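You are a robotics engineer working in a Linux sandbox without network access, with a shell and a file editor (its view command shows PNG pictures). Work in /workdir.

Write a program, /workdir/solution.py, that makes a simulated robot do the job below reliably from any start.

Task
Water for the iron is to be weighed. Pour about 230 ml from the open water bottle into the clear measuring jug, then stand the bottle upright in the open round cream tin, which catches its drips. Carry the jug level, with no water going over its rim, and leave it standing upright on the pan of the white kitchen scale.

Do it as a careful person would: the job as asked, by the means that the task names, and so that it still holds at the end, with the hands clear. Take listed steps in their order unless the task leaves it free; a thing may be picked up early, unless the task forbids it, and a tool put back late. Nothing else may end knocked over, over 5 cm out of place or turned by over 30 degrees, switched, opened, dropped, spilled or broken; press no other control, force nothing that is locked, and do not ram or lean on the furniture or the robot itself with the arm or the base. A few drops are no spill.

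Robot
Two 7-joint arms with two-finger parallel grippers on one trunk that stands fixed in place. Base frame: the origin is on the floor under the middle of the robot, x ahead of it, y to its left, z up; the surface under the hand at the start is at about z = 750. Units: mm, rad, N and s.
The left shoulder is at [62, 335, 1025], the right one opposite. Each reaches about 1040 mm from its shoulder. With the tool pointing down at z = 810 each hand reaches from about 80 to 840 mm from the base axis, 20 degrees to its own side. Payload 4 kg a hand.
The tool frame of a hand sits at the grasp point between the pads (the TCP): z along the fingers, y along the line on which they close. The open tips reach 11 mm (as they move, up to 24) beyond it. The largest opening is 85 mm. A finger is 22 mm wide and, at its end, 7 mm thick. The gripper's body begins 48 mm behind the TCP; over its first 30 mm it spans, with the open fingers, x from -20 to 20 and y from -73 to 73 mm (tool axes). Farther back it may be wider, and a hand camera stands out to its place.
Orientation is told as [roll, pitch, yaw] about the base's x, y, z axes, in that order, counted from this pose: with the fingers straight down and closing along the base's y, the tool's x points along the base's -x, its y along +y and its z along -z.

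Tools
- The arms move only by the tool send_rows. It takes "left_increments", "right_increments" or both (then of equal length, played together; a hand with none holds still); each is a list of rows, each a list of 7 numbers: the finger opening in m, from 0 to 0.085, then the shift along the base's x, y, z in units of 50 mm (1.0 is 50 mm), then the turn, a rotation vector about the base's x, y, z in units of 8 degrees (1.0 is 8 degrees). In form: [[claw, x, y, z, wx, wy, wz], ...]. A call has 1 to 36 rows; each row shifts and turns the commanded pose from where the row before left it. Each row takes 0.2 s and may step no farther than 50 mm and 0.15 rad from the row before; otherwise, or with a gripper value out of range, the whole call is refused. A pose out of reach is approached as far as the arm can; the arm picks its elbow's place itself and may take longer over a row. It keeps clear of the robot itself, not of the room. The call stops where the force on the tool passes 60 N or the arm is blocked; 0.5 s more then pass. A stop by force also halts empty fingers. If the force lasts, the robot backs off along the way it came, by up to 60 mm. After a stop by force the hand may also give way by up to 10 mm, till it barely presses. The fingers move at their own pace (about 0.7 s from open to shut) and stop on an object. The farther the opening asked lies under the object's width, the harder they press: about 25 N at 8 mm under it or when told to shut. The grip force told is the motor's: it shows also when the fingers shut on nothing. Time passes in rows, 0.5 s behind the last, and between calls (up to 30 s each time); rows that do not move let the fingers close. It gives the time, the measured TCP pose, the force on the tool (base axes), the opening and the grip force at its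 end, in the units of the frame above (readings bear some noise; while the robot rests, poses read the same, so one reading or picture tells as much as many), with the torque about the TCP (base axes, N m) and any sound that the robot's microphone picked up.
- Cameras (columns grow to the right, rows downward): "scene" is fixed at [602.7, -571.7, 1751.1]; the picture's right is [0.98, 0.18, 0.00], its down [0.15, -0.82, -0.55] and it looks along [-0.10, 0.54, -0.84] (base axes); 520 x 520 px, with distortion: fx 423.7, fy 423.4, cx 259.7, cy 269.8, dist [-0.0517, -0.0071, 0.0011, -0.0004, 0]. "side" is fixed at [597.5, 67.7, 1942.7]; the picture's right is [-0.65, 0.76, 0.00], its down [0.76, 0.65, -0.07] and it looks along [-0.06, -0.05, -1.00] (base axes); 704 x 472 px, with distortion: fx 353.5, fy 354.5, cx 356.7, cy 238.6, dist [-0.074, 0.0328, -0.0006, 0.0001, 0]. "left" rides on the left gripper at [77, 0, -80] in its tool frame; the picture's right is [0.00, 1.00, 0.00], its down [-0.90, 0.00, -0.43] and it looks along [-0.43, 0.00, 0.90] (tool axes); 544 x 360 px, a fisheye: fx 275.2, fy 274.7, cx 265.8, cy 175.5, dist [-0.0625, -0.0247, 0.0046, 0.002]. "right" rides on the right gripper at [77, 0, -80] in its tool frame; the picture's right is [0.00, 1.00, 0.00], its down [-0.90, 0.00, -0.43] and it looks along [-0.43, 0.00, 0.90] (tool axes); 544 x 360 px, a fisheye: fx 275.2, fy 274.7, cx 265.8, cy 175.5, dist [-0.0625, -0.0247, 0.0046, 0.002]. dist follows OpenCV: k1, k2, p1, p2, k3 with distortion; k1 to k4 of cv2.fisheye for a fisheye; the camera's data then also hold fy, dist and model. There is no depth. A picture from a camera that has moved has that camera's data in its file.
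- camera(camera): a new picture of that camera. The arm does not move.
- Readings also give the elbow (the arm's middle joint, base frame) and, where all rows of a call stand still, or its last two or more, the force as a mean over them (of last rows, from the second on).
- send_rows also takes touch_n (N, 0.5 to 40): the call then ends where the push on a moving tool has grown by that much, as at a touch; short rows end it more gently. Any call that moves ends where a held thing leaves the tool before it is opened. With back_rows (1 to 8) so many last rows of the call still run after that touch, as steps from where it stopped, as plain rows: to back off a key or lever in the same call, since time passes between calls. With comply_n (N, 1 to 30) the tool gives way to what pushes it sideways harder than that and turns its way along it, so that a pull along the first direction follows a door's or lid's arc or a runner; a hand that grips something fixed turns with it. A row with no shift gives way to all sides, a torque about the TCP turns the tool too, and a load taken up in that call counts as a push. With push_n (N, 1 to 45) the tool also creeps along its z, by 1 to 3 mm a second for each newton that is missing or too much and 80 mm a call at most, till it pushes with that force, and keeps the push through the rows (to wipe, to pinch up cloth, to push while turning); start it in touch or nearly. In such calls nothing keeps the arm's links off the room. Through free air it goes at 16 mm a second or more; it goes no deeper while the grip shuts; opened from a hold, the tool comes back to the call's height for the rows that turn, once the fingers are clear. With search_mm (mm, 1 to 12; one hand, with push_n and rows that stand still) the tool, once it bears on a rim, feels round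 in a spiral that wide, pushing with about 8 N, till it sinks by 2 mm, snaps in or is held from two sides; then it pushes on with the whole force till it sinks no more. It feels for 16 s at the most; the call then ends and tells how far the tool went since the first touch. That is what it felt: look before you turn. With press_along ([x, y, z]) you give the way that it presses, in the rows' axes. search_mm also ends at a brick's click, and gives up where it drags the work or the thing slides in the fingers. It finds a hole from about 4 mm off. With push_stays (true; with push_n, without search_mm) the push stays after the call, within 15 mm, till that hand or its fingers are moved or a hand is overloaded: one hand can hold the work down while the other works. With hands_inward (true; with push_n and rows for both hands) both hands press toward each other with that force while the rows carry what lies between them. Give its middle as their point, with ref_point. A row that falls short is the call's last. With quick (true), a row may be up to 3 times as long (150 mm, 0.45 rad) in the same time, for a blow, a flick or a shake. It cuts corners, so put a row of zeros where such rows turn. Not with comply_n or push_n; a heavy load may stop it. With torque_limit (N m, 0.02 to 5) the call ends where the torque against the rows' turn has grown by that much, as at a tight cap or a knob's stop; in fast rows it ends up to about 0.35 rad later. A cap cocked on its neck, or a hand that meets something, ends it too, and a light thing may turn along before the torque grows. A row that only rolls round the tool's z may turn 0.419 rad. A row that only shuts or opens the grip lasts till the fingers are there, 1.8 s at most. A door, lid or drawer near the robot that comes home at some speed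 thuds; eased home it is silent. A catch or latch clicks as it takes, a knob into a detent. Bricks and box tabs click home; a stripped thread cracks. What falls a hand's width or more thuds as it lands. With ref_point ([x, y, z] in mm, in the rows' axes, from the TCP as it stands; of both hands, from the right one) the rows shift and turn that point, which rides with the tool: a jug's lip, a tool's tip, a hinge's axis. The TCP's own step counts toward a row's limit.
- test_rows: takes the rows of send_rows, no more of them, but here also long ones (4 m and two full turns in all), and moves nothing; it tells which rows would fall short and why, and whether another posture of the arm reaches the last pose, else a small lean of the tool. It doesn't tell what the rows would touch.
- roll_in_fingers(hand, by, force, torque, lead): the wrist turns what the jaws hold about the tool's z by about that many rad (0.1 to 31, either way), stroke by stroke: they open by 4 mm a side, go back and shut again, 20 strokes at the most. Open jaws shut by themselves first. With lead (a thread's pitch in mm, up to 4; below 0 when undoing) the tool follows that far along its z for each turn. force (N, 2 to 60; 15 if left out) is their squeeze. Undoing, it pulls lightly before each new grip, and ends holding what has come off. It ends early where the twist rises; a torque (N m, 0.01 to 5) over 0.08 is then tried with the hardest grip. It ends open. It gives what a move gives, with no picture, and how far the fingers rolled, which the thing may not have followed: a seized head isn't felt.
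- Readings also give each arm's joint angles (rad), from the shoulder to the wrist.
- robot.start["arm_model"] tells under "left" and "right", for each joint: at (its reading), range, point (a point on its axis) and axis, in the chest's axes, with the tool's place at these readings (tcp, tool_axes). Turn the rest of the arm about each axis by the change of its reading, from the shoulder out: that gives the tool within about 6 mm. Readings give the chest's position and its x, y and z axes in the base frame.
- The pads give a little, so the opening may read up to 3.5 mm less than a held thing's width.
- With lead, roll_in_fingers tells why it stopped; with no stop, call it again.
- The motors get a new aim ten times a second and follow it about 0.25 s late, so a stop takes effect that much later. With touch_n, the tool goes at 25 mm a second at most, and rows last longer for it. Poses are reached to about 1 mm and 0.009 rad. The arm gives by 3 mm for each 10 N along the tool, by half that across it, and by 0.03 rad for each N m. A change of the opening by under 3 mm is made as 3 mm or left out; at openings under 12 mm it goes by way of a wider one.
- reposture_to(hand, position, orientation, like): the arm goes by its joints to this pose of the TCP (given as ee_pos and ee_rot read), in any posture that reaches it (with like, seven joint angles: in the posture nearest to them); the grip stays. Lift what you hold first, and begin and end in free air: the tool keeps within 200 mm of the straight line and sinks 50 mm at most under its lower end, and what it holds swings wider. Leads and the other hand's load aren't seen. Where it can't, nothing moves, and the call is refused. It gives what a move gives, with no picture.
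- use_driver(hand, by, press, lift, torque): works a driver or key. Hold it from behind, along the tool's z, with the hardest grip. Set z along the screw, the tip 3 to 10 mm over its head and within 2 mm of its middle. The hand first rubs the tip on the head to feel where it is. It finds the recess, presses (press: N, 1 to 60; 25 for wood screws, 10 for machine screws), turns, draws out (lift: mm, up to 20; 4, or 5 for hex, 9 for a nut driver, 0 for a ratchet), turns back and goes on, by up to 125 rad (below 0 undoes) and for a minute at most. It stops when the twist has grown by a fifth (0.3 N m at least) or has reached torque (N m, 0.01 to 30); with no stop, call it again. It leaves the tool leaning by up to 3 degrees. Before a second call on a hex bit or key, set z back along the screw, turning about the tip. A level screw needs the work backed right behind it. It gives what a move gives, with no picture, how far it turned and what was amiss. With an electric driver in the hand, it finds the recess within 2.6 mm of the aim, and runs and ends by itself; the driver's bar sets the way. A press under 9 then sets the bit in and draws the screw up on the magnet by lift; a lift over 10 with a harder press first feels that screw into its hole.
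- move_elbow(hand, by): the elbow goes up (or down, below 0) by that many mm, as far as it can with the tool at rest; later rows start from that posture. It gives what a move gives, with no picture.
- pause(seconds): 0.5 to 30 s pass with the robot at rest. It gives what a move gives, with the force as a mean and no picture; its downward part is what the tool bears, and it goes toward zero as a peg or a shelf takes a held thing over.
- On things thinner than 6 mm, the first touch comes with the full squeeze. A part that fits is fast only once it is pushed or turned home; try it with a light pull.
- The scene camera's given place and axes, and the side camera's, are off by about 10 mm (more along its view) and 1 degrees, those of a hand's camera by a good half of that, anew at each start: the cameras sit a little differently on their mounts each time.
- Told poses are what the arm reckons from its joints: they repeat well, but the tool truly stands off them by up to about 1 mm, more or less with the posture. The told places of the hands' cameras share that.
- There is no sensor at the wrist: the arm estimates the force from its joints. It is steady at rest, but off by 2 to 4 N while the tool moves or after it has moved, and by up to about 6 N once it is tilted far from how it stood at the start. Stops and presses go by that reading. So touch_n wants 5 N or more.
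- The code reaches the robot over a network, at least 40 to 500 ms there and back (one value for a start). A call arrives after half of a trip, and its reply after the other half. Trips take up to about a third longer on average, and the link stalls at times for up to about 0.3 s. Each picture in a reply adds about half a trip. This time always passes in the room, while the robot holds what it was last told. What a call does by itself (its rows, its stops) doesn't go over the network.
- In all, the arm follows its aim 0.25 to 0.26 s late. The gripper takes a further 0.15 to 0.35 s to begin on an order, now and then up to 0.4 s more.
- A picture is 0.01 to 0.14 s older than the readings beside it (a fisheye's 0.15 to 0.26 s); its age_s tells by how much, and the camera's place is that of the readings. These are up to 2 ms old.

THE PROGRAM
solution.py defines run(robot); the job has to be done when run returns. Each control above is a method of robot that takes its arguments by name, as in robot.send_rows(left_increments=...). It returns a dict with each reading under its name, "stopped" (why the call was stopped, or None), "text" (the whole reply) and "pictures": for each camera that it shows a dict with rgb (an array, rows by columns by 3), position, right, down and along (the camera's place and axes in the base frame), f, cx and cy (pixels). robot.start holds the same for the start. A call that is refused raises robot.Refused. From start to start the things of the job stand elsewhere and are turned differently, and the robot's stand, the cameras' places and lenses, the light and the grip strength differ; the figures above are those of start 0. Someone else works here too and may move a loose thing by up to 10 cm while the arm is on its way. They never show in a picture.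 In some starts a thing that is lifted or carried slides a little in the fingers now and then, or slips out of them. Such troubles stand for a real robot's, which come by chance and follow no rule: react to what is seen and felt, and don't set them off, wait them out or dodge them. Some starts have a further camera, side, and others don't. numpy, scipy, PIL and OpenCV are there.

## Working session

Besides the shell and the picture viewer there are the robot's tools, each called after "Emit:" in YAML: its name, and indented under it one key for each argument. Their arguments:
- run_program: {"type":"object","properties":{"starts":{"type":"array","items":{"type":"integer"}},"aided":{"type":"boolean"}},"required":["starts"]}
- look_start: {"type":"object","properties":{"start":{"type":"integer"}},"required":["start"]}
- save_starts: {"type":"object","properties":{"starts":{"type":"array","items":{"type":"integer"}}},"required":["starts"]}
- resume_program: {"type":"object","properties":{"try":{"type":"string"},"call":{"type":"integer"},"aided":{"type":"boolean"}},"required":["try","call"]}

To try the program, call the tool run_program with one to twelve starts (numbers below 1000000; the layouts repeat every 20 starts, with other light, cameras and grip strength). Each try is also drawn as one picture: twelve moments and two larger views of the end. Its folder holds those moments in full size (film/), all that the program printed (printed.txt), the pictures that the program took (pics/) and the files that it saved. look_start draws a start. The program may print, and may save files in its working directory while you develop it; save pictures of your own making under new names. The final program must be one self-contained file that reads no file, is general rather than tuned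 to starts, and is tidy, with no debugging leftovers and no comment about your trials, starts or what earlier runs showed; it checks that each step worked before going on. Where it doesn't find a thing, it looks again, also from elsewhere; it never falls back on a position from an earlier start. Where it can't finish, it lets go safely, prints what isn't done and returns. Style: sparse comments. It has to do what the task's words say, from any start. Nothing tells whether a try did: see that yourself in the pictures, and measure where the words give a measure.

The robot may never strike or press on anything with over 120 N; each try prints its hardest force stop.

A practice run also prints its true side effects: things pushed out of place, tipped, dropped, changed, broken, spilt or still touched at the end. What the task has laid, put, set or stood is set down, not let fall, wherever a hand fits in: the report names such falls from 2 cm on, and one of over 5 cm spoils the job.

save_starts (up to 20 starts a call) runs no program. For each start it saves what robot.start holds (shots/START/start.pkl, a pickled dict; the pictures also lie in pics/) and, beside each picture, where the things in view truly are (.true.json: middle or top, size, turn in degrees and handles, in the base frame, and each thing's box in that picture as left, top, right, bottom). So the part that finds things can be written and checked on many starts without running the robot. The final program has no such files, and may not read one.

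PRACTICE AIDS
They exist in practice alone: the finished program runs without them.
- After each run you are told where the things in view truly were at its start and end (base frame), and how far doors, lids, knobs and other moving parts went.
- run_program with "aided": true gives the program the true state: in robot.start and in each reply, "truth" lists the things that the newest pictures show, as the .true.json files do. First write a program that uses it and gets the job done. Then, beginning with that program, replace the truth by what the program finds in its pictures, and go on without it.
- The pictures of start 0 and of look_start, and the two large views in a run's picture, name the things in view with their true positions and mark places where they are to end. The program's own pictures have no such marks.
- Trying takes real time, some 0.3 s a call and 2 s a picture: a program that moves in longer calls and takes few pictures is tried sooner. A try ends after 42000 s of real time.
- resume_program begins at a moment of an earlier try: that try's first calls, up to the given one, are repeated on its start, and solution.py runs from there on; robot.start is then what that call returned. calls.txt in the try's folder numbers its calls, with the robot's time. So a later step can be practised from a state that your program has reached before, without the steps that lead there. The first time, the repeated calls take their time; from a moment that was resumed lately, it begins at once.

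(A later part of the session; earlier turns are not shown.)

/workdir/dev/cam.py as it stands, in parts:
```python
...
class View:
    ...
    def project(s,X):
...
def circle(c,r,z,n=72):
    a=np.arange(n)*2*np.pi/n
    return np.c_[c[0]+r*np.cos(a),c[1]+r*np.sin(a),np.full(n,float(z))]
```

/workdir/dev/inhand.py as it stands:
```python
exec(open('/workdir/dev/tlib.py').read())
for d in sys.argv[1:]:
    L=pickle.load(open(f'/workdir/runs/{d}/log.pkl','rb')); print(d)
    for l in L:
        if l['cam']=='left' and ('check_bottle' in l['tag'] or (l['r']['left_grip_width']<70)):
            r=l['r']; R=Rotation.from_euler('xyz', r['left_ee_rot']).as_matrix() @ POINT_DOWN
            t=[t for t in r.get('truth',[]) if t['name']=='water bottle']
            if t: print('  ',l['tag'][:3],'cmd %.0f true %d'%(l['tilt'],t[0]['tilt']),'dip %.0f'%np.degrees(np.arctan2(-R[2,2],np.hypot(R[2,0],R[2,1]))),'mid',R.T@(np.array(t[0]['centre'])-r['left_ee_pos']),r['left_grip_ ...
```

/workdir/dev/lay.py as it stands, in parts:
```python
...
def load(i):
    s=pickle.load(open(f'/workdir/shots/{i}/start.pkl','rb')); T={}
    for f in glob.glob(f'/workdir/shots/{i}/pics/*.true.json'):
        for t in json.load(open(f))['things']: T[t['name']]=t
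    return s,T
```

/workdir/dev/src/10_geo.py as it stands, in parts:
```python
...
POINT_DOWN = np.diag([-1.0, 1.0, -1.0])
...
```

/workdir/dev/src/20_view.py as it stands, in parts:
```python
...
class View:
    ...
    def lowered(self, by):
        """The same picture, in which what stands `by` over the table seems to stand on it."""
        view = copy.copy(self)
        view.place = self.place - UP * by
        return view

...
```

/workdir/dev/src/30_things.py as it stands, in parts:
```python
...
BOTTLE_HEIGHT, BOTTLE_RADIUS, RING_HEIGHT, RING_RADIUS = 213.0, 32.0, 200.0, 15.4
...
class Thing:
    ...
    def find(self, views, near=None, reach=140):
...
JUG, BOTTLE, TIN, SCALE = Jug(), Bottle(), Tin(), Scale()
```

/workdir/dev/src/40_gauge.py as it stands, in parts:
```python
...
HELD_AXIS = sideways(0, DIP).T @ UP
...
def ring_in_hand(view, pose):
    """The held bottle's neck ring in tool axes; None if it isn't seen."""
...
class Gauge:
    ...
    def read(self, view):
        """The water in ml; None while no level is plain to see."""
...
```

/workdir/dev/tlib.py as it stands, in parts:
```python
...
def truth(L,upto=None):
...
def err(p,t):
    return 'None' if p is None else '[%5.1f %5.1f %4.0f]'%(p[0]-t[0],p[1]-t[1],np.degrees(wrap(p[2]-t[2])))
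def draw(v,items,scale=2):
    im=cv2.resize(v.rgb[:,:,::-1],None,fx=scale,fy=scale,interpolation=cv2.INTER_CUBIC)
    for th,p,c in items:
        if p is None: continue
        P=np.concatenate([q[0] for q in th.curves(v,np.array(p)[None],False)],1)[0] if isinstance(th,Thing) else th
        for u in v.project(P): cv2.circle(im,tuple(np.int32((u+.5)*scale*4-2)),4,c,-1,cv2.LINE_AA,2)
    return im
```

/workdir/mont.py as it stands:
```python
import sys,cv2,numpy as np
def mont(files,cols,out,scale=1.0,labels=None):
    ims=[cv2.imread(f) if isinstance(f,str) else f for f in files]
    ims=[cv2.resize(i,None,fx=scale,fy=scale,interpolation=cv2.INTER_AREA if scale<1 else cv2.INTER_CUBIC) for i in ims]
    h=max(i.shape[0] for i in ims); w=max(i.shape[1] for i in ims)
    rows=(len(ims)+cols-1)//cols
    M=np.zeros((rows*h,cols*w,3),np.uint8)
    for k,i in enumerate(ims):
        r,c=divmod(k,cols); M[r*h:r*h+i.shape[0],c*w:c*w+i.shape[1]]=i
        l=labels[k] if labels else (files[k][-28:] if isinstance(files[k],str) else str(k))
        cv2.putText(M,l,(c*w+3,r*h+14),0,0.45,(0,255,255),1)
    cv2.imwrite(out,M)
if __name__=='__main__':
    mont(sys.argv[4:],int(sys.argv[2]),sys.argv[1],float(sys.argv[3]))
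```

Emit:
run_program:
  starts: [6,13,14,15,16,17,18,19]
  aided: true

```text
start 6: the program ran to its end; ended at 237 s after 136 calls; force stops 0; side effects: none; picture: runs/014_start6/film.png
truly, at the start (base frame, mm): water bottle middle [597.0, 62.0, 856.0], turned -8.0 degrees; measuring jug middle [339.0, 167.0, 822.0], turned 19.0 degrees; button tin top [969.0, 133.0, 754.0], turned -52.0 degrees; kitchen scale pan top [378.0, -170.0, 768.0], turned -90.0 degrees; kitchen scale middle [360.0, -170.0, 759.0], turned -90.0 degrees; kitchen scale tare button middle [274.0, -225.0, 769.0], slid to -0.0 (shut 0.0, open 2.0)
truly, at the end (base frame, mm): water bottle middle [947.0, 140.0, 860.0], turned 63.0 degrees; measuring jug middle [392.0, -167.0, 840.0], turned 21.0 degrees; button tin top [969.0, 133.0, 754.0], turned -52.0 degrees; kitchen scale pan top [378.0, -170.0, 768.0], turned -90.0 degrees; kitchen scale tare button middle [274.0, -225.0, 769.0], slid to -0.0 (shut 0.0, open 2.0); kitchen scale middle [360.0, -170.0, 759.0], turned -90.0 degrees
truly, parts that move: kitchen scale tare button slides from 0 (shut) to 2 (open) mm: -0 at the start, -0 to -0 on the way, -0 at the end; iron filler flap turns from 0 (shut) to 100 (open) degrees: -0 at the start, -0 to -0 on the way, -0 at the end; iron steam knob turns from 0 (shut) to 90 (open) degrees: 0 at the start, 0 to 0 on the way, 0 at the end
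trouble: the jug is not where it was
Done, with about 232 ml in the jug.

start 13: the program ran to its end; ended at 335 s after 222 calls; force stops 0; side effects: none; picture: runs/014_start13/film.png
truly, at the start (base frame, mm): water bottle middle [586.0, 62.0, 856.0], turned -13.0 degrees; measuring jug middle [450.0, 98.0, 822.0], turned -75.0 degrees; button tin top [940.0, 118.0, 754.0], turned -85.0 degrees; kitchen scale pan top [378.0, -170.0, 768.0], turned -90.0 degrees; kitchen scale middle [360.0, -170.0, 759.0], turned -90.0 degrees; kitchen scale tare button middle [274.0, -225.0, 769.0], slid to -0.0 (shut 0.0, open 2.0)
truly, at the end (base frame, mm): water bottle middle [928.0, 124.0, 860.0], turned 117.0 degrees; measuring jug middle [379.0, -185.0, 840.0], turned -82.0 degrees; button tin top [940.0, 118.0, 754.0], turned -85.0 degrees; kitchen scale pan top [378.0, -170.0, 768.0], turned -90.0 degrees; kitchen scale tare button middle [274.0, -225.0, 769.0], slid to -0.0 (shut 0.0, open 2.0); kitchen scale middle [360.0, -170.0, 759.0], turned -90.0 degrees
truly, parts that move: kitchen scale tare button slides from 0 (shut) to 2 (open) mm: -0 at the start, -0 to -0 on the way, -0 at the end; iron filler flap turns from 0 (shut) to 100 (open) degrees: -0 at the start, -0 to -0 on the way, -0 at the end
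trouble: the bottle is not between the fingers
trouble: the bottle is not between the fingers
trouble: the bottle is sliding out of the hand
trouble: the bottle is not between the fingers
trouble: the bottle is not between the fingers
Done, with about 234 ml in the jug.

start 14: the program ran to its end; ended at 203 s after 118 calls; force stops 0; side effects: none; picture: runs/014_start14/film.png
truly, at the start (base frame, mm): water bottle middle [541.0, 142.0, 856.0], turned -109.0 degrees; measuring jug middle [392.0, 110.0, 822.0], turned 96.0 degrees; button tin top [846.0, 105.0, 754.0], turned 161.0 degrees; kitchen scale pan top [328.0, -220.0, 768.0], turned -90.0 degrees; kitchen scale middle [310.0, -220.0, 759.0], turned -90.0 degrees; top dotted square middle [566.0, -193.0, 755.0], its own corners [[428.0, -106.0, 754.0], [460.0, -307.0, 755.0], [700.0, -282.0, 755.0], [679.0, -75.0, 753.0]], 100% lying open; dotted square middle [565.0, -187.0, 753.0], its own corners [[444.0, -85.0, 752.0], [463.0, -313.0, 754.0], [700.0, -288.0, 753.0], [653.0, -64.0, 752.0]], 100% lying open; dotted square middle [567.0, -195.0, 754.0], its own corners [[430.0, -107.0, 753.0], [460.0, -311.0, 754.0], [701.0, -287.0, 754.0], [678.0, -76.0, 752.0]], 100% lying open; dotted square middle [565.0, -188.0, 752.0], its own corners [[444.0, -84.0, 751.0], [467.0, -319.0, 752.0], [703.0, -288.0, 752.0], [648.0, -61.0, 751.0]], 100% lying open; dotted square middle [567.0, -197.0, 753.0], its own corners [[429.0, -105.0, 751.0], [460.0, -317.0, 753.0], [702.0, -291.0, 753.0], [678.0, -75.0, 751.0]], 100% lying open; dotted square middle [565.0, -184.0, 751.0], its own corners [[443.0, -80.0, 750.0], [466.0, -315.0, 751.0], [702.0, -283.0, 751.0], [651.0, -58.0,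 750.0]], 100% lying open; dotted square middle [566.0, -198.0, 752.0], its own corners [[429.0, -107.0, 751.0], [458.0, -321.0, 752.0], [698.0, -290.0, 751.0], [677.0, -76.0, 751.0]], 100% lying open; kitchen scale tare button middle [224.0, -275.0, 769.0], slid to -0.0 (shut 0.0, open 2.0); lid middle [620.0, 150.0, 756.0], turned -90.0 degrees
truly, at the end (base frame, mm): water bottle middle [833.0, 108.0, 860.0], turned -37.0 degrees; measuring jug middle [322.0, -208.0, 840.0], turned 95.0 degrees; button tin top [846.0, 105.0, 754.0], turned 161.0 degrees; kitchen scale pan top [328.0, -220.0, 768.0], turned -90.0 degrees; kitchen scale tare button middle [224.0, -275.0, 769.0], slid to -0.0 (shut 0.0, open 2.0); kitchen scale middle [310.0, -220.0, 759.0], turned -90.0 degrees; dotted square middle [565.0, -187.0, 753.0], its own corners [[444.0, -85.0, 752.0], [463.0, -313.0, 754.0], [700.0, -288.0, 753.0], [653.0, -64.0, 752.0]], 100% lying open; top dotted square middle [566.0, -193.0, 755.0], its own corners [[428.0, -106.0, 754.0], [460.0, -307.0, 755.0], [700.0, -282.0, 755.0], [679.0, -75.0, 753.0]], 100% lying open; dotted square middle [565.0, -188.0, 752.0], its own corners [[444.0, -84.0, 751.0], [467.0, -319.0, 752.0], [703.0, -288.0, 752.0], [648.0, -61.0, 751.0]], 100% lying open; dotted square middle [565.0, -184.0, 751.0], its own corners [[443.0, -80.0, 750.0], [466.0, -315.0, 751.0], [702.0, -283.0, 751.0], [651.0, -58.0, 750.0]], 100% lying open; dotted square middle [566.0, -198.0, 752.0], its own corners [[429.0, -107.0, 751.0], [458.0, -321.0, 752.0], [698.0, -290.0, 751.0], [677.0, -76.0, 751.0]], 100% lying open; dotted square middle [567.0, -195.0, 754.0], its own corners [[430.0, -107.0, 753.0], [460.0, -311.0, 754.0], [701.0, -287.0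, 754.0], [678.0, -76.0, 752.0]], 100% lying open; dotted square middle [567.0, -197.0, 753.0], its own corners [[429.0, -105.0, 751.0], [460.0, -317.0, 753.0], [702.0, -291.0, 753.0], [678.0, -75.0, 751.0]], 100% lying open; dotted square middle [566.0, -197.0, 750.0], its own corners [[431.0, -104.0, 750.0], [456.0, -319.0, 750.0], [701.0, -292.0, 750.0], [676.0, -74.0, 750.0]], 100% lying open
truly, parts that move: kitchen scale tare button slides from 0 (shut) to 2 (open) mm: -0 at the start, -0 to -0 on the way, -0 at the end; iron steam knob turns from 0 (shut) to 90 (open) degrees: 0 at the start, 0 to 0 on the way, 0 at the end; iron filler flap turns from 0 (shut) to 100 (open) degrees: -0 at the start, -0 to -0 on the way, -0 at the end; iron spray button slides from 0 (shut) to 5 (open) mm: -0 at the start, -0 to -0 on the way, -0 at the end
Done, with about 229 ml in the jug.

start 15: the program ran to its end; ended at 224 s after 109 calls; force stops 0; side effects: none; picture: runs/014_start15/film.png
truly, at the start (base frame, mm): water bottle middle [583.0, 162.0, 856.0], turned 77.0 degrees; measuring jug middle [330.0, 13.0, 822.0], turned 12.0 degrees; button tin top [891.0, 85.0, 754.0], turned -37.0 degrees; kitchen scale pan top [378.0, -220.0, 768.0], turned -90.0 degrees; kitchen scale middle [360.0, -220.0, 759.0], turned -90.0 degrees; kitchen scale tare button middle [274.0, -275.0, 769.0], slid to -0.0 (shut 0.0, open 2.0); top dotted square middle [616.0, -193.0, 755.0], its own corners [[478.0, -106.0, 754.0], [510.0, -307.0, 755.0], [750.0, -282.0, 755.0], [729.0, -75.0, 753.0]], 100% lying open; dotted square middle [615.0, -187.0, 753.0], its own corners [[494.0, -85.0, 752.0], [513.0, -313.0, 754.0], [750.0, -288.0, 753.0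], [703.0, -64.0, 752.0]], 100% lying open; dotted square middle [617.0, -195.0, 754.0], its own corners [[480.0, -107.0, 753.0], [510.0, -311.0, 754.0], [751.0, -287.0, 754.0], [728.0, -76.0, 752.0]], 100% lying open; dotted square middle [615.0, -188.0, 752.0], its own corners [[494.0, -84.0, 751.0], [517.0, -319.0, 752.0], [753.0, -288.0, 752.0], [698.0, -61.0, 751.0]], 100% lying open; dotted square middle [617.0, -197.0, 753.0], its own corners [[479.0, -105.0, 751.0], [510.0, -317.0, 753.0], [752.0, -291.0, 753.0], [728.0, -75.0, 751.0]], 100% lying open; dotted square middle [616.0, -198.0, 752.0], its own corners [[479.0, -107.0, 751.0], [508.0, -321.0, 752.0], [748.0, -290.0, 751.0], [727.0, -76.0, 751.0]], 100% lying open; dotted square middle [615.0, -184.0, 751.0], its own corners [[493.0, -80.0, 750.0], [516.0, -315.0, 751.0], [752.0, -283.0, 751.0], [701.0, -58.0, 750.0]], 100% lying open; dotted square middle [616.0, -197.0, 750.0], its own corners [[481.0, -104.0, 750.0], [506.0, -319.0, 750.0], [751.0, -292.0, 750.0], [726.0, -74.0, 750.0]], 100% lying open
truly, at the end (base frame, mm): water bottle middle [885.0, 92.0, 860.0], turned 148.0 degrees; measuring jug middle [393.0, -217.0, 840.0], turned 12.0 degrees; button tin top [891.0, 85.0, 754.0], turned -37.0 degrees; kitchen scale pan top [378.0, -220.0, 768.0], turned -90.0 degrees; kitchen scale tare button middle [274.0, -275.0, 769.0], slid to -0.0 (shut 0.0, open 2.0); kitchen scale middle [360.0, -220.0, 759.0], turned -90.0 degrees; dotted square middle [615.0, -187.0, 753.0], its own corners [[494.0, -85.0, 752.0], [513.0, -313.0, 754.0], [750.0, -288.0, 753.0], [703.0, -64.0, 752.0]], 100% lying open; top dotted square middle [616.0, -193.0, 755.0], its own corners [[478.0, -106.0, 754.0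], [510.0, -307.0, 755.0], [750.0, -282.0, 755.0], [729.0, -75.0, 753.0]], 100% lying open; dotted square middle [615.0, -188.0, 752.0], its own corners [[494.0, -84.0, 751.0], [517.0, -319.0, 752.0], [753.0, -288.0, 752.0], [698.0, -61.0, 751.0]], 100% lying open; dotted square middle [615.0, -184.0, 751.0], its own corners [[493.0, -80.0, 750.0], [516.0, -315.0, 751.0], [752.0, -283.0, 751.0], [701.0, -58.0, 750.0]], 100% lying open; dotted square middle [616.0, -198.0, 752.0], its own corners [[479.0, -107.0, 751.0], [508.0, -321.0, 752.0], [748.0, -290.0, 751.0], [727.0, -76.0, 751.0]], 100% lying open; dotted square middle [617.0, -195.0, 754.0], its own corners [[480.0, -107.0, 753.0], [510.0, -311.0, 754.0], [751.0, -287.0, 754.0], [728.0, -76.0, 752.0]], 100% lying open; dotted square middle [617.0, -197.0, 753.0], its own corners [[479.0, -105.0, 751.0], [510.0, -317.0, 753.0], [752.0, -291.0, 753.0], [728.0, -75.0, 751.0]], 100% lying open; dotted square middle [616.0, -197.0, 750.0], its own corners [[481.0, -104.0, 750.0], [506.0, -319.0, 750.0], [751.0, -292.0, 750.0], [726.0, -74.0, 750.0]], 100% lying open
truly, parts that move: kitchen scale tare button slides from 0 (shut) to 2 (open) mm: -0 at the start, -0 to -0 on the way, -0 at the end; iron filler flap turns from 0 (shut) to 100 (open) degrees: -0 at the start, -0 to -0 on the way, -0 at the end; iron steam knob turns from 0 (shut) to 90 (open) degrees: 0 at the start, 0 to 0 on the way, 0 at the end
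Done, with about 220 ml in the jug.

start 16: the program ran to its end; ended at 213 s after 128 calls; force stops 0; side effects: none; picture: runs/014_start16/film.png
truly, at the start (base frame, mm): water bottle middle [538.0, 184.0, 856.0], turned -62.0 degrees; measuring jug middle [367.0, 156.0, 822.0], turned 179.0 degrees; button tin top [981.0, 209.0, 754.0], turned 174.0 degrees; kitchen scale pan top [428.0, -120.0, 768.0], turned -90.0 degrees; kitchen scale middle [410.0, -120.0, 759.0], turned -90.0 degrees; kitchen scale tare button middle [324.0, -175.0, 769.0], slid to -0.0 (shut 0.0, open 2.0); top dotted square middle [666.0, -93.0, 755.0], its own corners [[528.0, -6.0, 754.0], [560.0, -207.0, 755.0], [800.0, -182.0, 755.0], [779.0, 25.0, 753.0]], 100% lying open; dotted square middle [665.0, -87.0, 753.0], its own corners [[544.0, 15.0, 752.0], [563.0, -213.0, 754.0], [800.0, -188.0, 753.0], [753.0, 36.0, 752.0]], 100% lying open; dotted square middle [667.0, -95.0, 754.0], its own corners [[530.0, -7.0, 753.0], [560.0, -211.0, 754.0], [801.0, -187.0, 754.0], [778.0, 24.0, 752.0]], 100% lying open; dotted square middle [665.0, -88.0, 752.0], its own corners [[544.0, 16.0, 751.0], [567.0, -219.0, 752.0], [803.0, -188.0, 752.0], [748.0, 39.0, 751.0]], 100% lying open; dotted square middle [667.0, -97.0, 753.0], its own corners [[529.0, -5.0, 751.0], [560.0, -217.0, 753.0], [802.0, -191.0, 753.0], [778.0, 25.0, 751.0]], 100% lying open; dotted square middle [666.0, -98.0, 752.0], its own corners [[529.0, -7.0, 751.0], [558.0, -221.0, 752.0], [798.0, -190.0, 751.0], [777.0, 24.0, 751.0]], 100% lying open; dotted square middle [665.0, -84.0, 751.0], its own corners [[543.0, 20.0, 750.0], [566.0, -215.0, 751.0], [802.0, -183.0, 751.0], [751.0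, 42.0, 750.0]], 100% lying open
truly, at the end (base frame, mm): water bottle middle [964.0, 212.0, 860.0], turned 36.0 degrees; measuring jug middle [415.0, -120.0, 840.0], turned 177.0 degrees; button tin top [981.0, 209.0, 754.0], turned 174.0 degrees; kitchen scale pan top [428.0, -120.0, 768.0], turned -90.0 degrees; kitchen scale tare button middle [324.0, -175.0, 769.0], slid to -0.0 (shut 0.0, open 2.0); kitchen scale middle [410.0, -120.0, 759.0], turned -90.0 degrees
truly, parts that move: kitchen scale tare button slides from 0 (shut) to 2 (open) mm: -0 at the start, -0 to -0 on the way, -0 at the end; iron filler flap turns from 0 (shut) to 100 (open) degrees: -0 at the start, -0 to -0 on the way, -0 at the end; iron steam knob turns from 0 (shut) to 90 (open) degrees: 0 at the start, 0 to 0 on the way, 0 at the end; iron spray button slides from 0 (shut) to 5 (open) mm: -0 at the start, -0 to -0 on the way, -0 at the end; iron steam button slides from 0 (shut) to 5 (open) mm: -0 at the start, -0 to -0 on the way, -0 at the end
trouble: the bottle is sliding out of the hand
trouble: the left hand stopped short (stopped in row 3 (left hand): the held thing left the tool; the commanded pose is now the measured one)
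Done, with about 226 ml in the jug.

start 17: the program ran to its end; ended at 229 s after 126 calls; force stops 0; side effects: none; picture: runs/014_start17/film.png
truly, at the start (base frame, mm): water bottle middle [577.0, 89.0, 856.0], turned -137.0 degrees; measuring jug middle [411.0, 156.0, 822.0], turned -63.0 degrees; button tin top [957.0, 131.0, 754.0], turned 54.0 degrees; kitchen scale pan top [328.0, -170.0, 768.0], turned -90.0 degrees; kitchen scale middle [310.0, -170.0, 759.0], turned -90.0 degrees; kitchen scale tare button middle [224.0, -225.0, 769.0], slid to -0.0 (shut 0.0, open 2.0)
truly, at the end (base frame, mm): water bottle middle [951.0, 135.0, 860.0], turned -62.0 degrees; measuring jug middle [332.0, -184.0, 840.0], turned -66.0 degrees; button tin top [957.0, 131.0, 754.0], turned 54.0 degrees; kitchen scale pan top [328.0, -170.0, 768.0], turned -90.0 degrees; kitchen scale tare button middle [224.0, -225.0, 769.0], slid to -0.0 (shut 0.0, open 2.0); kitchen scale middle [310.0, -170.0, 759.0], turned -90.0 degrees; lid middle [620.0, 200.0, 756.0], turned -90.0 degrees
truly, parts that move: kitchen scale tare button slides from 0 (shut) to 2 (open) mm: -0 at the start, -0 to -0 on the way, -0 at the end; iron steam knob turns from 0 (shut) to 90 (open) degrees: 0 at the start, 0 to 0 on the way, 0 at the end; iron filler flap turns from 0 (shut) to 100 (open) degrees: -0 at the start, -0 to -0 on the way, -0 at the end; iron spray button slides from 0 (shut) to 5 (open) mm: -0 at the start, -0 to -0 on the way, -0 at the end
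trouble: the jug is not under the bottle
Done, with about 229 ml in the jug.

start 18: the program ran to its end; ended at 202 s after 107 calls; force stops 0; side effects: none; picture: runs/014_start18/film.png
truly, at the start (base frame, mm): water bottle middle [649.0, 169.0, 856.0], turned -84.0 degrees; measuring jug middle [401.0, 170.0, 822.0], turned 120.0 degrees; button tin top [970.0, 177.0, 754.0], turned 145.0 degrees; kitchen scale pan top [378.0, -120.0, 768.0], turned -90.0 degrees; kitchen scale middle [360.0, -120.0, 759.0], turned -90.0 degrees; kitchen scale tare button middle [274.0, -175.0, 769.0], slid to -0.0 (shut 0.0, open 2.0); top dotted square middle [616.0, -93.0, 755.0], its own corners [[478.0, -6.0, 754.0], [510.0, -207.0, 755.0], [750.0, -182.0, 755.0], [729.0, 25.0, 753.0]], 100% lying open; dotted square middle [617.0, -95.0, 754.0], its own corners [[480.0, -7.0, 753.0], [510.0, -211.0, 754.0], [751.0, -187.0, 754.0], [728.0, 24.0, 752.0]], 100% lying open; dotted square middle [615.0, -87.0, 753.0], its own corners [[494.0, 15.0, 752.0], [513.0, -213.0, 754.0], [750.0, -188.0, 753.0], [703.0, 36.0, 752.0]], 100% lying open; dotted square middle [617.0, -97.0, 753.0], its own corners [[479.0, -5.0, 751.0], [510.0, -217.0, 753.0], [752.0, -191.0, 753.0], [728.0, 25.0, 751.0]], 100% lying open; dotted square middle [616.0, -98.0, 752.0], its own corners [[479.0, -7.0, 751.0], [508.0, -221.0, 752.0], [748.0, -190.0, 751.0], [727.0, 24.0, 751.0]], 100% lying open; dotted square middle [615.0, -88.0, 752.0], its own corners [[494.0, 16.0, 751.0], [517.0, -219.0, 752.0], [753.0, -188.0, 752.0], [698.0, 39.0, 751.0]], 100% lying open; dotted square middle [615.0, -84.0, 751.0], its own corners [[493.0, 20.0, 750.0], [516.0, -215.0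, 751.0], [752.0, -183.0, 751.0], [701.0, 42.0, 750.0]], 100% lying open
truly, at the end (base frame, mm): water bottle middle [961.0, 176.0, 860.0], turned -1.0 degrees; measuring jug middle [369.0, -108.0, 840.0], turned 115.0 degrees; button tin top [970.0, 177.0, 754.0], turned 145.0 degrees; kitchen scale pan top [378.0, -120.0, 768.0], turned -90.0 degrees; kitchen scale tare button middle [274.0, -175.0, 769.0], slid to -0.0 (shut 0.0, open 2.0); kitchen scale middle [360.0, -120.0, 759.0], turned -90.0 degrees; lid middle [670.0, 250.0, 756.0], turned -90.0 degrees
truly, parts that move: kitchen scale tare button slides from 0 (shut) to 2 (open) mm: -0 at the start, -0 to -0 on the way, -0 at the end; iron filler flap turns from 0 (shut) to 100 (open) degrees: -0 at the start, -0 to -0 on the way, -0 at the end; iron steam knob turns from 0 (shut) to 90 (open) degrees: 0 at the start, 0 to 0 on the way, 0 at the end; iron spray button slides from 0 (shut) to 5 (open) mm: -0 at the start, -0 to -0 on the way, -0 at the end; iron steam button slides from 0 (shut) to 5 (open) mm: -0 at the start, -0 to -0 on the way, -0 at the end
Done, with about 225 ml in the jug.

start 19: the program ran to its end; ended at 189 s after 106 calls; force stops 0; side effects: none; picture: runs/014_start19/film.png
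truly, at the start (base frame, mm): water bottle middle [752.0, 42.0, 856.0], turned 136.0 degrees; measuring jug middle [502.0, 111.0, 822.0], turned -136.0 degrees; button tin top [972.0, 149.0, 754.0], turned -127.0 degrees; kitchen scale pan top [428.0, -170.0, 768.0], turned -90.0 degrees; kitchen scale middle [410.0, -170.0, 759.0], turned -90.0 degrees; kitchen scale tare button middle [324.0, -225.0, 769.0], slid to -0.0 (shut 0.0, open 2.0)
truly, at the end (base frame, mm): water bottle middle [963.0, 149.0, 860.0], turned -146.0 degrees; measuring jug middle [419.0, -180.0, 840.0], turned -136.0 degrees; button tin top [972.0, 149.0, 754.0], turned -127.0 degrees; kitchen scale pan top [428.0, -170.0, 768.0], turned -90.0 degrees; kitchen scale tare button middle [324.0, -225.0, 769.0], slid to -0.0 (shut 0.0, open 2.0); kitchen scale middle [410.0, -170.0, 759.0], turned -90.0 degrees
truly, parts that move: kitchen scale tare button slides from 0 (shut) to 2 (open) mm: -0 at the start, -0 to -0 on the way, -0 at the end; iron filler flap turns from 0 (shut) to 100 (open) degrees: -0 at the start, -0 to -0 on the way, -0 at the end; iron steam knob turns from 0 (shut) to 90 (open) degrees: 0 at the start, 0 to 0 on the way, 0 at the end
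Done, with about 220 ml in the jug.
```

```bash
cd /workdir/dev; cp ../solution.py sol_014.py
python3 rep.py 014 | sed -E 's/\(([.0-9]+),[.0-9]+\)/(\1)/g' | cut -c1-1000
```

```text
014_start6 7b:2/.83 8b:1/.97 11j:2/.87 13 SLIDE [-7.2 0.3 2. ] 80.0°-1(.53) 83.0°78(1.10) 86.0°140(1.18) 89.2°199(1.11) 89.2°216(1.18) 89.2°212(1.35) 89.2°213(1.38) 89.7°223(1.44) 89.7°232(1.41) 89.7°232(1.38) 89.7°233(1.41) 32t:3/1.27 33 SLIDE [ 1.5 -1. -3.6] 34 SLIDE [-16.7 1.4 -6.1] 35t:2/1.19 37t2:1/1.23 37b2:11/.70 38s:1/1.52 39j:9/.59 40j:154/.89 40 TROUBLE the jug is not where it was 42j2:6/.59 43s:3/1.72 44j:7/.82 45j:1/.67 46s:1/.96 47j:2/.69 47s:1/1.51 | grip 14-17 elbow 895
014_start13 7b:3/.92 8b:3/.95 9 TROUBLE the bottle is not between the fingers 11b2:3/.37 12b:3/.76 13b:2/.87 14 TROUBLE the bottle is not between the fingers 16b2:1/.48 17b:1/.75 18b:1/.89 20 SLIDE [-27.4 -1.8 -18.3] 21j:1/.87 23 TROUBLE the bottle is sliding out of the hand 25b2:2/.48 26b:2/.71 27b:2/.90 28 TROUBLE the bottle is not between the fingers 30b2:2/.43 31b:1/.60 32b:0/.74 33 TROUBLE the bottle is not between the fingers 35b2:0/.44 36b:1/.60 37b:2/.74 40j:1/.84 41 SLIDE [-6.4 -1.2 -4.2] 80.1°45(.79) 83.2°82(1.15) 86.1°141(.82) 89.3°204(.87) 89.3°213(1.22) 89.3°214(1.28) 89.3°214(1.29) 89.7°224(1.23) 89.7°232(1.01) 89.7°234(1.03) 89.7°237(.99) 61t:3/1.11 64t:4/1.06 66t2:4/.98 66b2:7/.83 67s:2/1.43 68j:2/.94 69j:3/.68 70s:1/1.25 71j:2/.74 71s:0/1.46 | grip 13-17 elbow 883
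014_start14 7b:4/.81 8b:4/1.01 11j:3/.79 79.9°32(.63) 82.8°85(1.14) 85.9°142(1.26) 88.7°193(1.09) 88.7°206(1.09) 88.7°209(1.16) 88.7°211(1.19) 89.5°227(.94) 89.5°229(.87) 89.5°229(.92) 89.5°231(.85) 32t:3/1.20 35t:1/1.09 37t2:2/1.06 37b2:1/.71 38s:5/1.49 39j:2/.59 40j:2/.44 41s:5/1.26 42j:2/.56 42s:1/1.40 | grip 20-21 elbow 889
014_start15 7b:3/.83 8b:1/1.06 11j:2/.71 12 SLIDE [-7.2 0.1 -7.4] 80.4°51(.62) 83.3°98(.85) 86.4°172(.82) 88.3°209(.86) 88.3°214(.96) 88.3°220(.92) 88.3°226(.66) 27t:5/1.33 28 SLIDE [-5.3 -0.5 0.3] 30t:3/1.25 32t2:3/1.00 32b2:1/.72 33s:2/1.49 34j:4/.68 35j:2/.75 36s:1/1.29 37j:2/.57 37s:1/1.31 | grip 14-16 elbow 1002
014_start16 7b:1/.84 8b:2/1.09 10 TROUBLE the bottle is sliding out of the hand 10 TROUBLE the left hand stopped short (stopped in row 3 (left hand): the held thing left  12b2:7/.39 13b:2/.82 14b:2/.96 17j:3/.70 80.1°40(.61) 83.1°85(.82) 86.2°160(.75) 89.0°-1(.58) 89.0°226(.94) 89.0°228(.97) 89.0°225(.87) 33t:3/1.30 34 SLIDE [-9.7 -0.2 -3.2] 36t:1/1.23 38t2:8/.84 38b2:10/.75 39s:1/1.53 40j:4/.78 41j:3/.67 42s:1/1.31 43j:1/.66 43s:1/1.44 | grip 0-18 elbow 892
014_start17 7b:2/.73 8b:1/.87 11j:2/.78 14 TROUBLE the jug is not under the bottle 16j2:59/.87 17j:3/.81 79.7°37(.65) 82.9°91(.90) 85.7°151(.88) 89.1°222(.99) 89.1°226(.99) 89.1°229(.96) 89.1°229(1.01) 33t:3/1.13 36t:2/1.05 38t2:3/1.08 38b2:3/.83 39s:1/1.58 40j:3/.84 41j:1/.65 42s:1/1.13 43j:2/.83 43s:1/1.38 | grip 18-19 elbow 889
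014_start18 7b:6/.73 8b:2/.99 11j:4/.74 80.3°-1(.52) 83.0°108(.77) 86.1°165(.84) 88.3°207(1.07) 88.3°222(.95) 88.3°225(.79) 88.3°225(.77) 27t:2/1.06 28 SLIDE [-2.2 -0.7 -3.2] 30t:1/.99 32t2:2/.79 32b2:3/.60 33s:2/1.29 34j:2/.57 35j:3/.42 36s:1/1.11 37j:3/.55 37s:0/1.32 | grip 17-19 elbow 889
014_start19 7b:6/.74 8b:2/.81 11j:1/.92 80.4°-1(.53) 83.1°97(.94) 86.5°167(1.04) 88.8°212(1.28) 88.8°214(1.24) 88.8°222(1.07) 88.8°220(1.21) 27t:1/1.13 28 SLIDE [-5.3 -0.1 -2.3] 29 SLIDE [-4.8 -0.2 -2.1] 30t:2/1.07 32t2:4/.72 32b2:5/.39 33s:2/1.46 34j:2/.94 35j:0/.90 36s:2/1.07 37j:1/.84 37s:3/1.41 | grip 17-18 elbow 894
```

View /workdir/v/d.png

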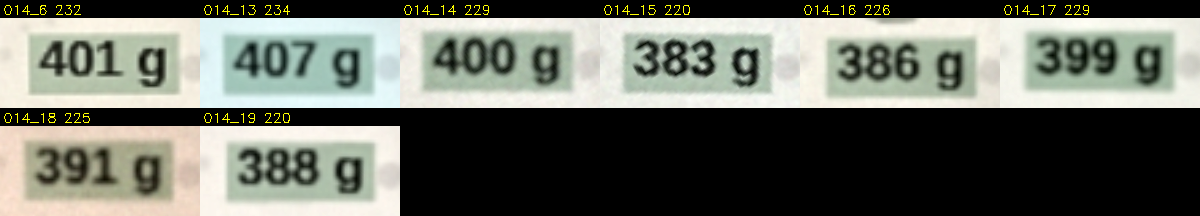

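```bash
cd /workdir/dev; python3 - <<'EOF'
import json
T=json.load(open('true_ml.json')); T.update({'014_start%d'%k:v for k,v in zip([6,13,14,15,16,17,18,19],[241,247,240,223,226,239,231,228])}); json.dump(T,open('true_ml.json','w'))
EOF
cat > ih.py <<'EOF'
exec(open('/workdir/dev/tlib.py').read())
ims=[];lab=[]
for d,n in [('014_start13',9),('014_start13',19),('014_start13',20),('014_start13',38),('014_start16',10),('014_start6',34)]:
    L=pickle.load(open(f'/workdir/runs/{d}/log.pkl','rb'))
    l=L[n]; r=l['r']; R=Rotation.from_euler('xyz', r['left_ee_rot']).as_matrix() @ POINT_DOWN; p=np.array(r['left_ee_pos'])
    v=View(l['pic'],l['mount']); ring=ring_in_hand(v,(p,R)); ax=HELD_AXIS
    t=[t for t in r.get('truth',[]) if t['name']=='water bottle'][0]
    print(d,n,ring,'cam',R.T@(v.place-p),'mid',R.T@(np.array(t['centre'])-p),t['tilt'],r['left_grip_width'],r['left_grip_force'])
    im=v.rgb[:,:,::-1].copy()
    if ring is not None:
        for h in (-2.5,2.5):
            a=np.linspace(0,2*np.pi,40); P=p+(ring+ax*h+RING_RADIUS*(np.cos(a)[:,None]*np.array([0,1,0])+np.sin(a)[:,None]*np.cross(ax,[0,1,0])))@R.T
            for u in v.project(P): cv2.circle(im,tuple(np.int32(u)),1,(0,0,255) if h<0 else (0,255,0),-1)
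    ims.append(im); lab.append(d+' %d'%n)
mont(ims,3,'/workdir/v/a.png',1.0,lab)
EOF
python3 ih.py; python3 inhand.py 014_start13 014_start6 | cut -c1-80; grep -v '#' ../runs/014_start16/moves.txt | sed -n '11,22p' | sed -E 's/ q\[.*el\[[^]]*\]//' | cut -c1-200
```

```text
014_start13 9 None cam [ 66.6   3.  -78.7] mid [-2.1 -0.   7.7] 0 54.4 15.8
014_start13 19 [ 84.7   2.  -13.4] cam [ 66.4   3.  -79.1] mid [-3.6 -0.1  4.4] 0 54.1 14.7
014_start13 20 [ 57.3   0.2 -31.7] cam [ 66.7   2.5 -79. ] mid [-19.9  -0.2  10. ] 7 54.1 14.4
014_start13 38 [ 84.7   2.1 -16.7] cam [ 66.7   3.2 -79. ] mid [-2.8  0.2  5.3] 0 54.4 17.0
014_start16 10 [ 50.3   1.3 -16.2] cam [ 72.2  -0.2 -75.8] mid [-30.1   0.   15.4] 0 53.2 15.5
014_start6 34 [ 59.5   3.1 -33. ] cam [ 82.   -5.5 -86.1] mid [-19.4   0.7   4.9] 3 53.3 14.6
014_start13
   9 t cmd 0 true 0 dip 22 mid [-2.1 -0.   7.7] 54.4 15.8
   14  cmd 0 true 0 dip 22 mid [-2.9 -0.1  4.1] 54.1 14.9
   19  cmd 0 true 0 dip 22 mid [-3.6 -0.1  4.4] 54.1 14.7
   20  cmd 0 true 7 dip 22 mid [-19.9  -0.2  10. ] 54.1 14.4
   22  cmd 0 true 5 dip 34 mid [-20.4   0.2  10.3] 54.1 14.4
   23  cmd 50 true 50 dip 21 mid [-25.8  -0.1  14.4] 54.1 15.2
   28  cmd 0 true 1 dip 22 mid [-2.  -0.5  5.4] 54.4 16.5
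   33  cmd 0 true 0 dip 22 mid [-3.2 -0.1  2.8] 54.4 16.3
   38  cmd 0 true 0 dip 22 mid [-2.8  0.2  5.3] 54.4 17.0
   39  cmd 0 true 0 dip 22 mid [-2.6 -0.   5.5] 54.4 16.7
   41  cmd 0 true 0 dip 22 mid [-7.5 -0.4  6.8] 54.4 15.6
   42  cmd 50 true 50 dip 14 mid [-8.7  0.1  6.7] 54.4 16.5
   45  cmd 68 true 68 dip 8 mid [-9.7  0.2  7. ] 54.4 16.2
   47  cmd 80 true 80 dip 4 mid [-9.6 -0.   6.8] 54.4 16.2
   49  cmd 83 true 83 dip 3 mid [-9.7 -0.4  6.4] 54.4 15.9
   51  cmd 86 true 86 dip 1 mid [-9.3  0.4  6.5] 54.4 15.7
   56  cmd 89 true 89 dip 0 mid [-10.    0.2   6.3] 54.4 15.5
   62  cmd 4 true 0 dip 22 mid [-9.5 -0.2  6.6] 54.1 15.8
   63  cmd 0 true 4 dip 26 mid [-9.   0.3  6.1] 54.1 15.1
014_start6
   9 t cmd 0 true 0 dip 22 mid [-4.1 -0.2  1.4] 54.1 16.8
   10  cmd 0 true 0 dip 22 mid [-4.1  0.1  2.2] 53.6 15.6
   12  cmd 0 true 0 dip 22 mid [-4.3  0.2  1.4] 53.6 15.9
   13  cmd 50 true 50 dip 14 mid [-7.5  0.5  3.3] 53.3 15.7
   16  cmd 68 true 68 dip 8 mid [-7.4  0.6  2.2] 53.3 15.6
   18  cmd 80 true 80 dip 4 mid [-7.4  0.   3.1] 53.3 15.6
   20  cmd 83 true 83 dip 3 mid [-7.3 -0.   2.7] 53.3 15.3
   22  cmd 86 true 86 dip 1 mid [-7.5  0.2  2.7] 53.3 15.9
   27  cmd 89 true 89 dip 1 mid [-7.6 -0.1  2.8] 53.3 15.2
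   33  cmd 1 true 1 dip 22 mid [-7.2 -0.   2.5] 53.3 14.6
   34  cmd 0 true 3 dip 24 mid [-19.4   0.7   4.9] 53.3 14.6
 48.7 take_bottle<pour left  p[537, 187, 860] F[1.2, -0.9, 0.8] w85.2/0.0  head pan, tilt: [0.098, 0.965]
 51.2 grip<take_bottle left  p[537, 188, 862] F[2.6, 0.4, 4.2] w54.0/17.8  head pan, tilt: [0.098, 0.965]
 53.8 shift<take_bottle left  p[537, 188, 891] F[1.9, -2.1, -3.1] w53.2/15.5  head pan, tilt: [0.098, 0.965]
 55.4 go<put_bottle_back left  p[537, 186, 935] F[0.5, -0.7, -0.3] w50.8/0.1 stopped in row 3 (left hand): the held thing left the tool; the commanded pose is now the measured one head pan, tilt: [0.0
 57.3 grip<release left  p[537, 186, 935] F[0.6, -0.7, -0.2] w84.8/0.1  head pan, tilt: [0.098, 0.965]
 59.5 shift<back_off left  p[532, 293, 991] F[-0.5, 1.2, -0.5] w84.8/0.1  head pan, tilt: [0.098, 0.965]
 60.8 go<watch left  p[538, 380, 1064] F[1.8, -2.0, -1.8] w84.8/0.1  head pan, tilt: [0.098, 0.965]
 63.0 go<watch left  p[399, 323, 1066] F[1.8, -0.6, 0.2] w84.8/0.1  head pan, tilt: [0.098, 0.965]
 66.4 go<take_bottle left  p[577, 322, 957] F[2.0, -0.9, 0.6] w84.8/0.0  head pan, tilt: [0.098, 0.965]
 68.7 take_bottle<pour left  p[556, 253, 888] F[0.7, 0.3, 0.3] w84.8/0.1  head pan, tilt: [0.098, 0.965]
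 70.8 take_bottle<pour left  p[533, 190, 861] F[-0.1, 1.2, -0.5] w84.8/0.2  head pan, tilt: [0.098, 0.965]
 73.1 grip<take_bottle left  p[533, 191, 862] F[2.1, 1.0, 0.1] w54.0/16.5  head pan, tilt: [0.098, 0.965]
```

View /workdir/v/a.png

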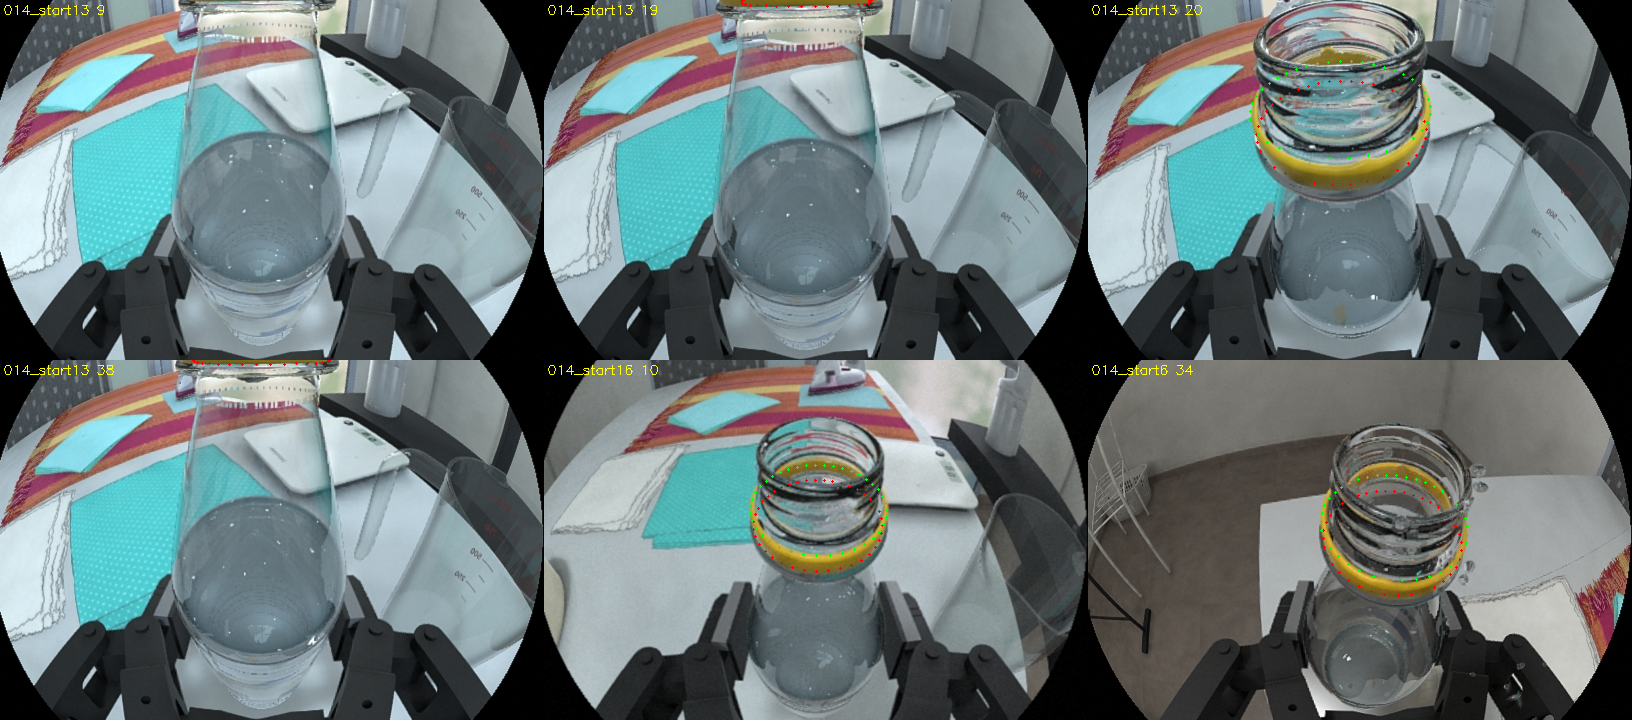

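```bash
cd /workdir/dev; cat > ih.py <<'EOF'
exec(open('/workdir/dev/tlib.py').read())
ims=[];lab=[]
for d,n in [('014_start6',39),('014_start6',40),('014_start14',40),('014_start18',35),('014_start14',41),('014_start14',42)]:
    L=pickle.load(open(f'/workdir/runs/{d}/log.pkl','rb'))
    l=L[n]; v=View(l['pic'],l['mount']).lowered(l['floor']['jug']); t=truth([l]).get('jug'); p=JUG.find([v],l['places']['jug']) if n!=41 else None
    print(d,n,err(p,t),err(l['places']['jug'],t))
    ims.append(draw(v,[(JUG,p,(0,0,255))],1)); lab.append(d+' %d'%n)
mont(ims,3,'/workdir/v/a.png',1.0,lab)
EOF
python3 ih.py; grep -h 'grip<take_jug\|carry_jug\|lower<weigh' ../runs/01[234]*/moves.txt | sed -E 's/.* w([0-9.]+)\/([0-9.]+).*/\1/' | sort -n | uniq -c | tr '\n' ' '
```

```text
014_start6 39 [  5.8   3.3  -86] [ -2.9   1.0   -2]
014_start6 40 [-118.1 -88.3 -162] [  5.8   3.3   -2]
014_start14 40 [  2.3   0.3  -95] [ -0.1  -0.3    2]
014_start18 35 [  1.0   1.6 -112] [ -2.2   0.4    0]
014_start14 41 None [ 72.6 319.3    3]
014_start14 42 [ -1.2  -0.2   -1] [  0.6   0.7    3]
      4 4.4       6 4.7      19 4.8       9 4.9       5 5.0      23 5.1      23 5.2       7 5.3 
```

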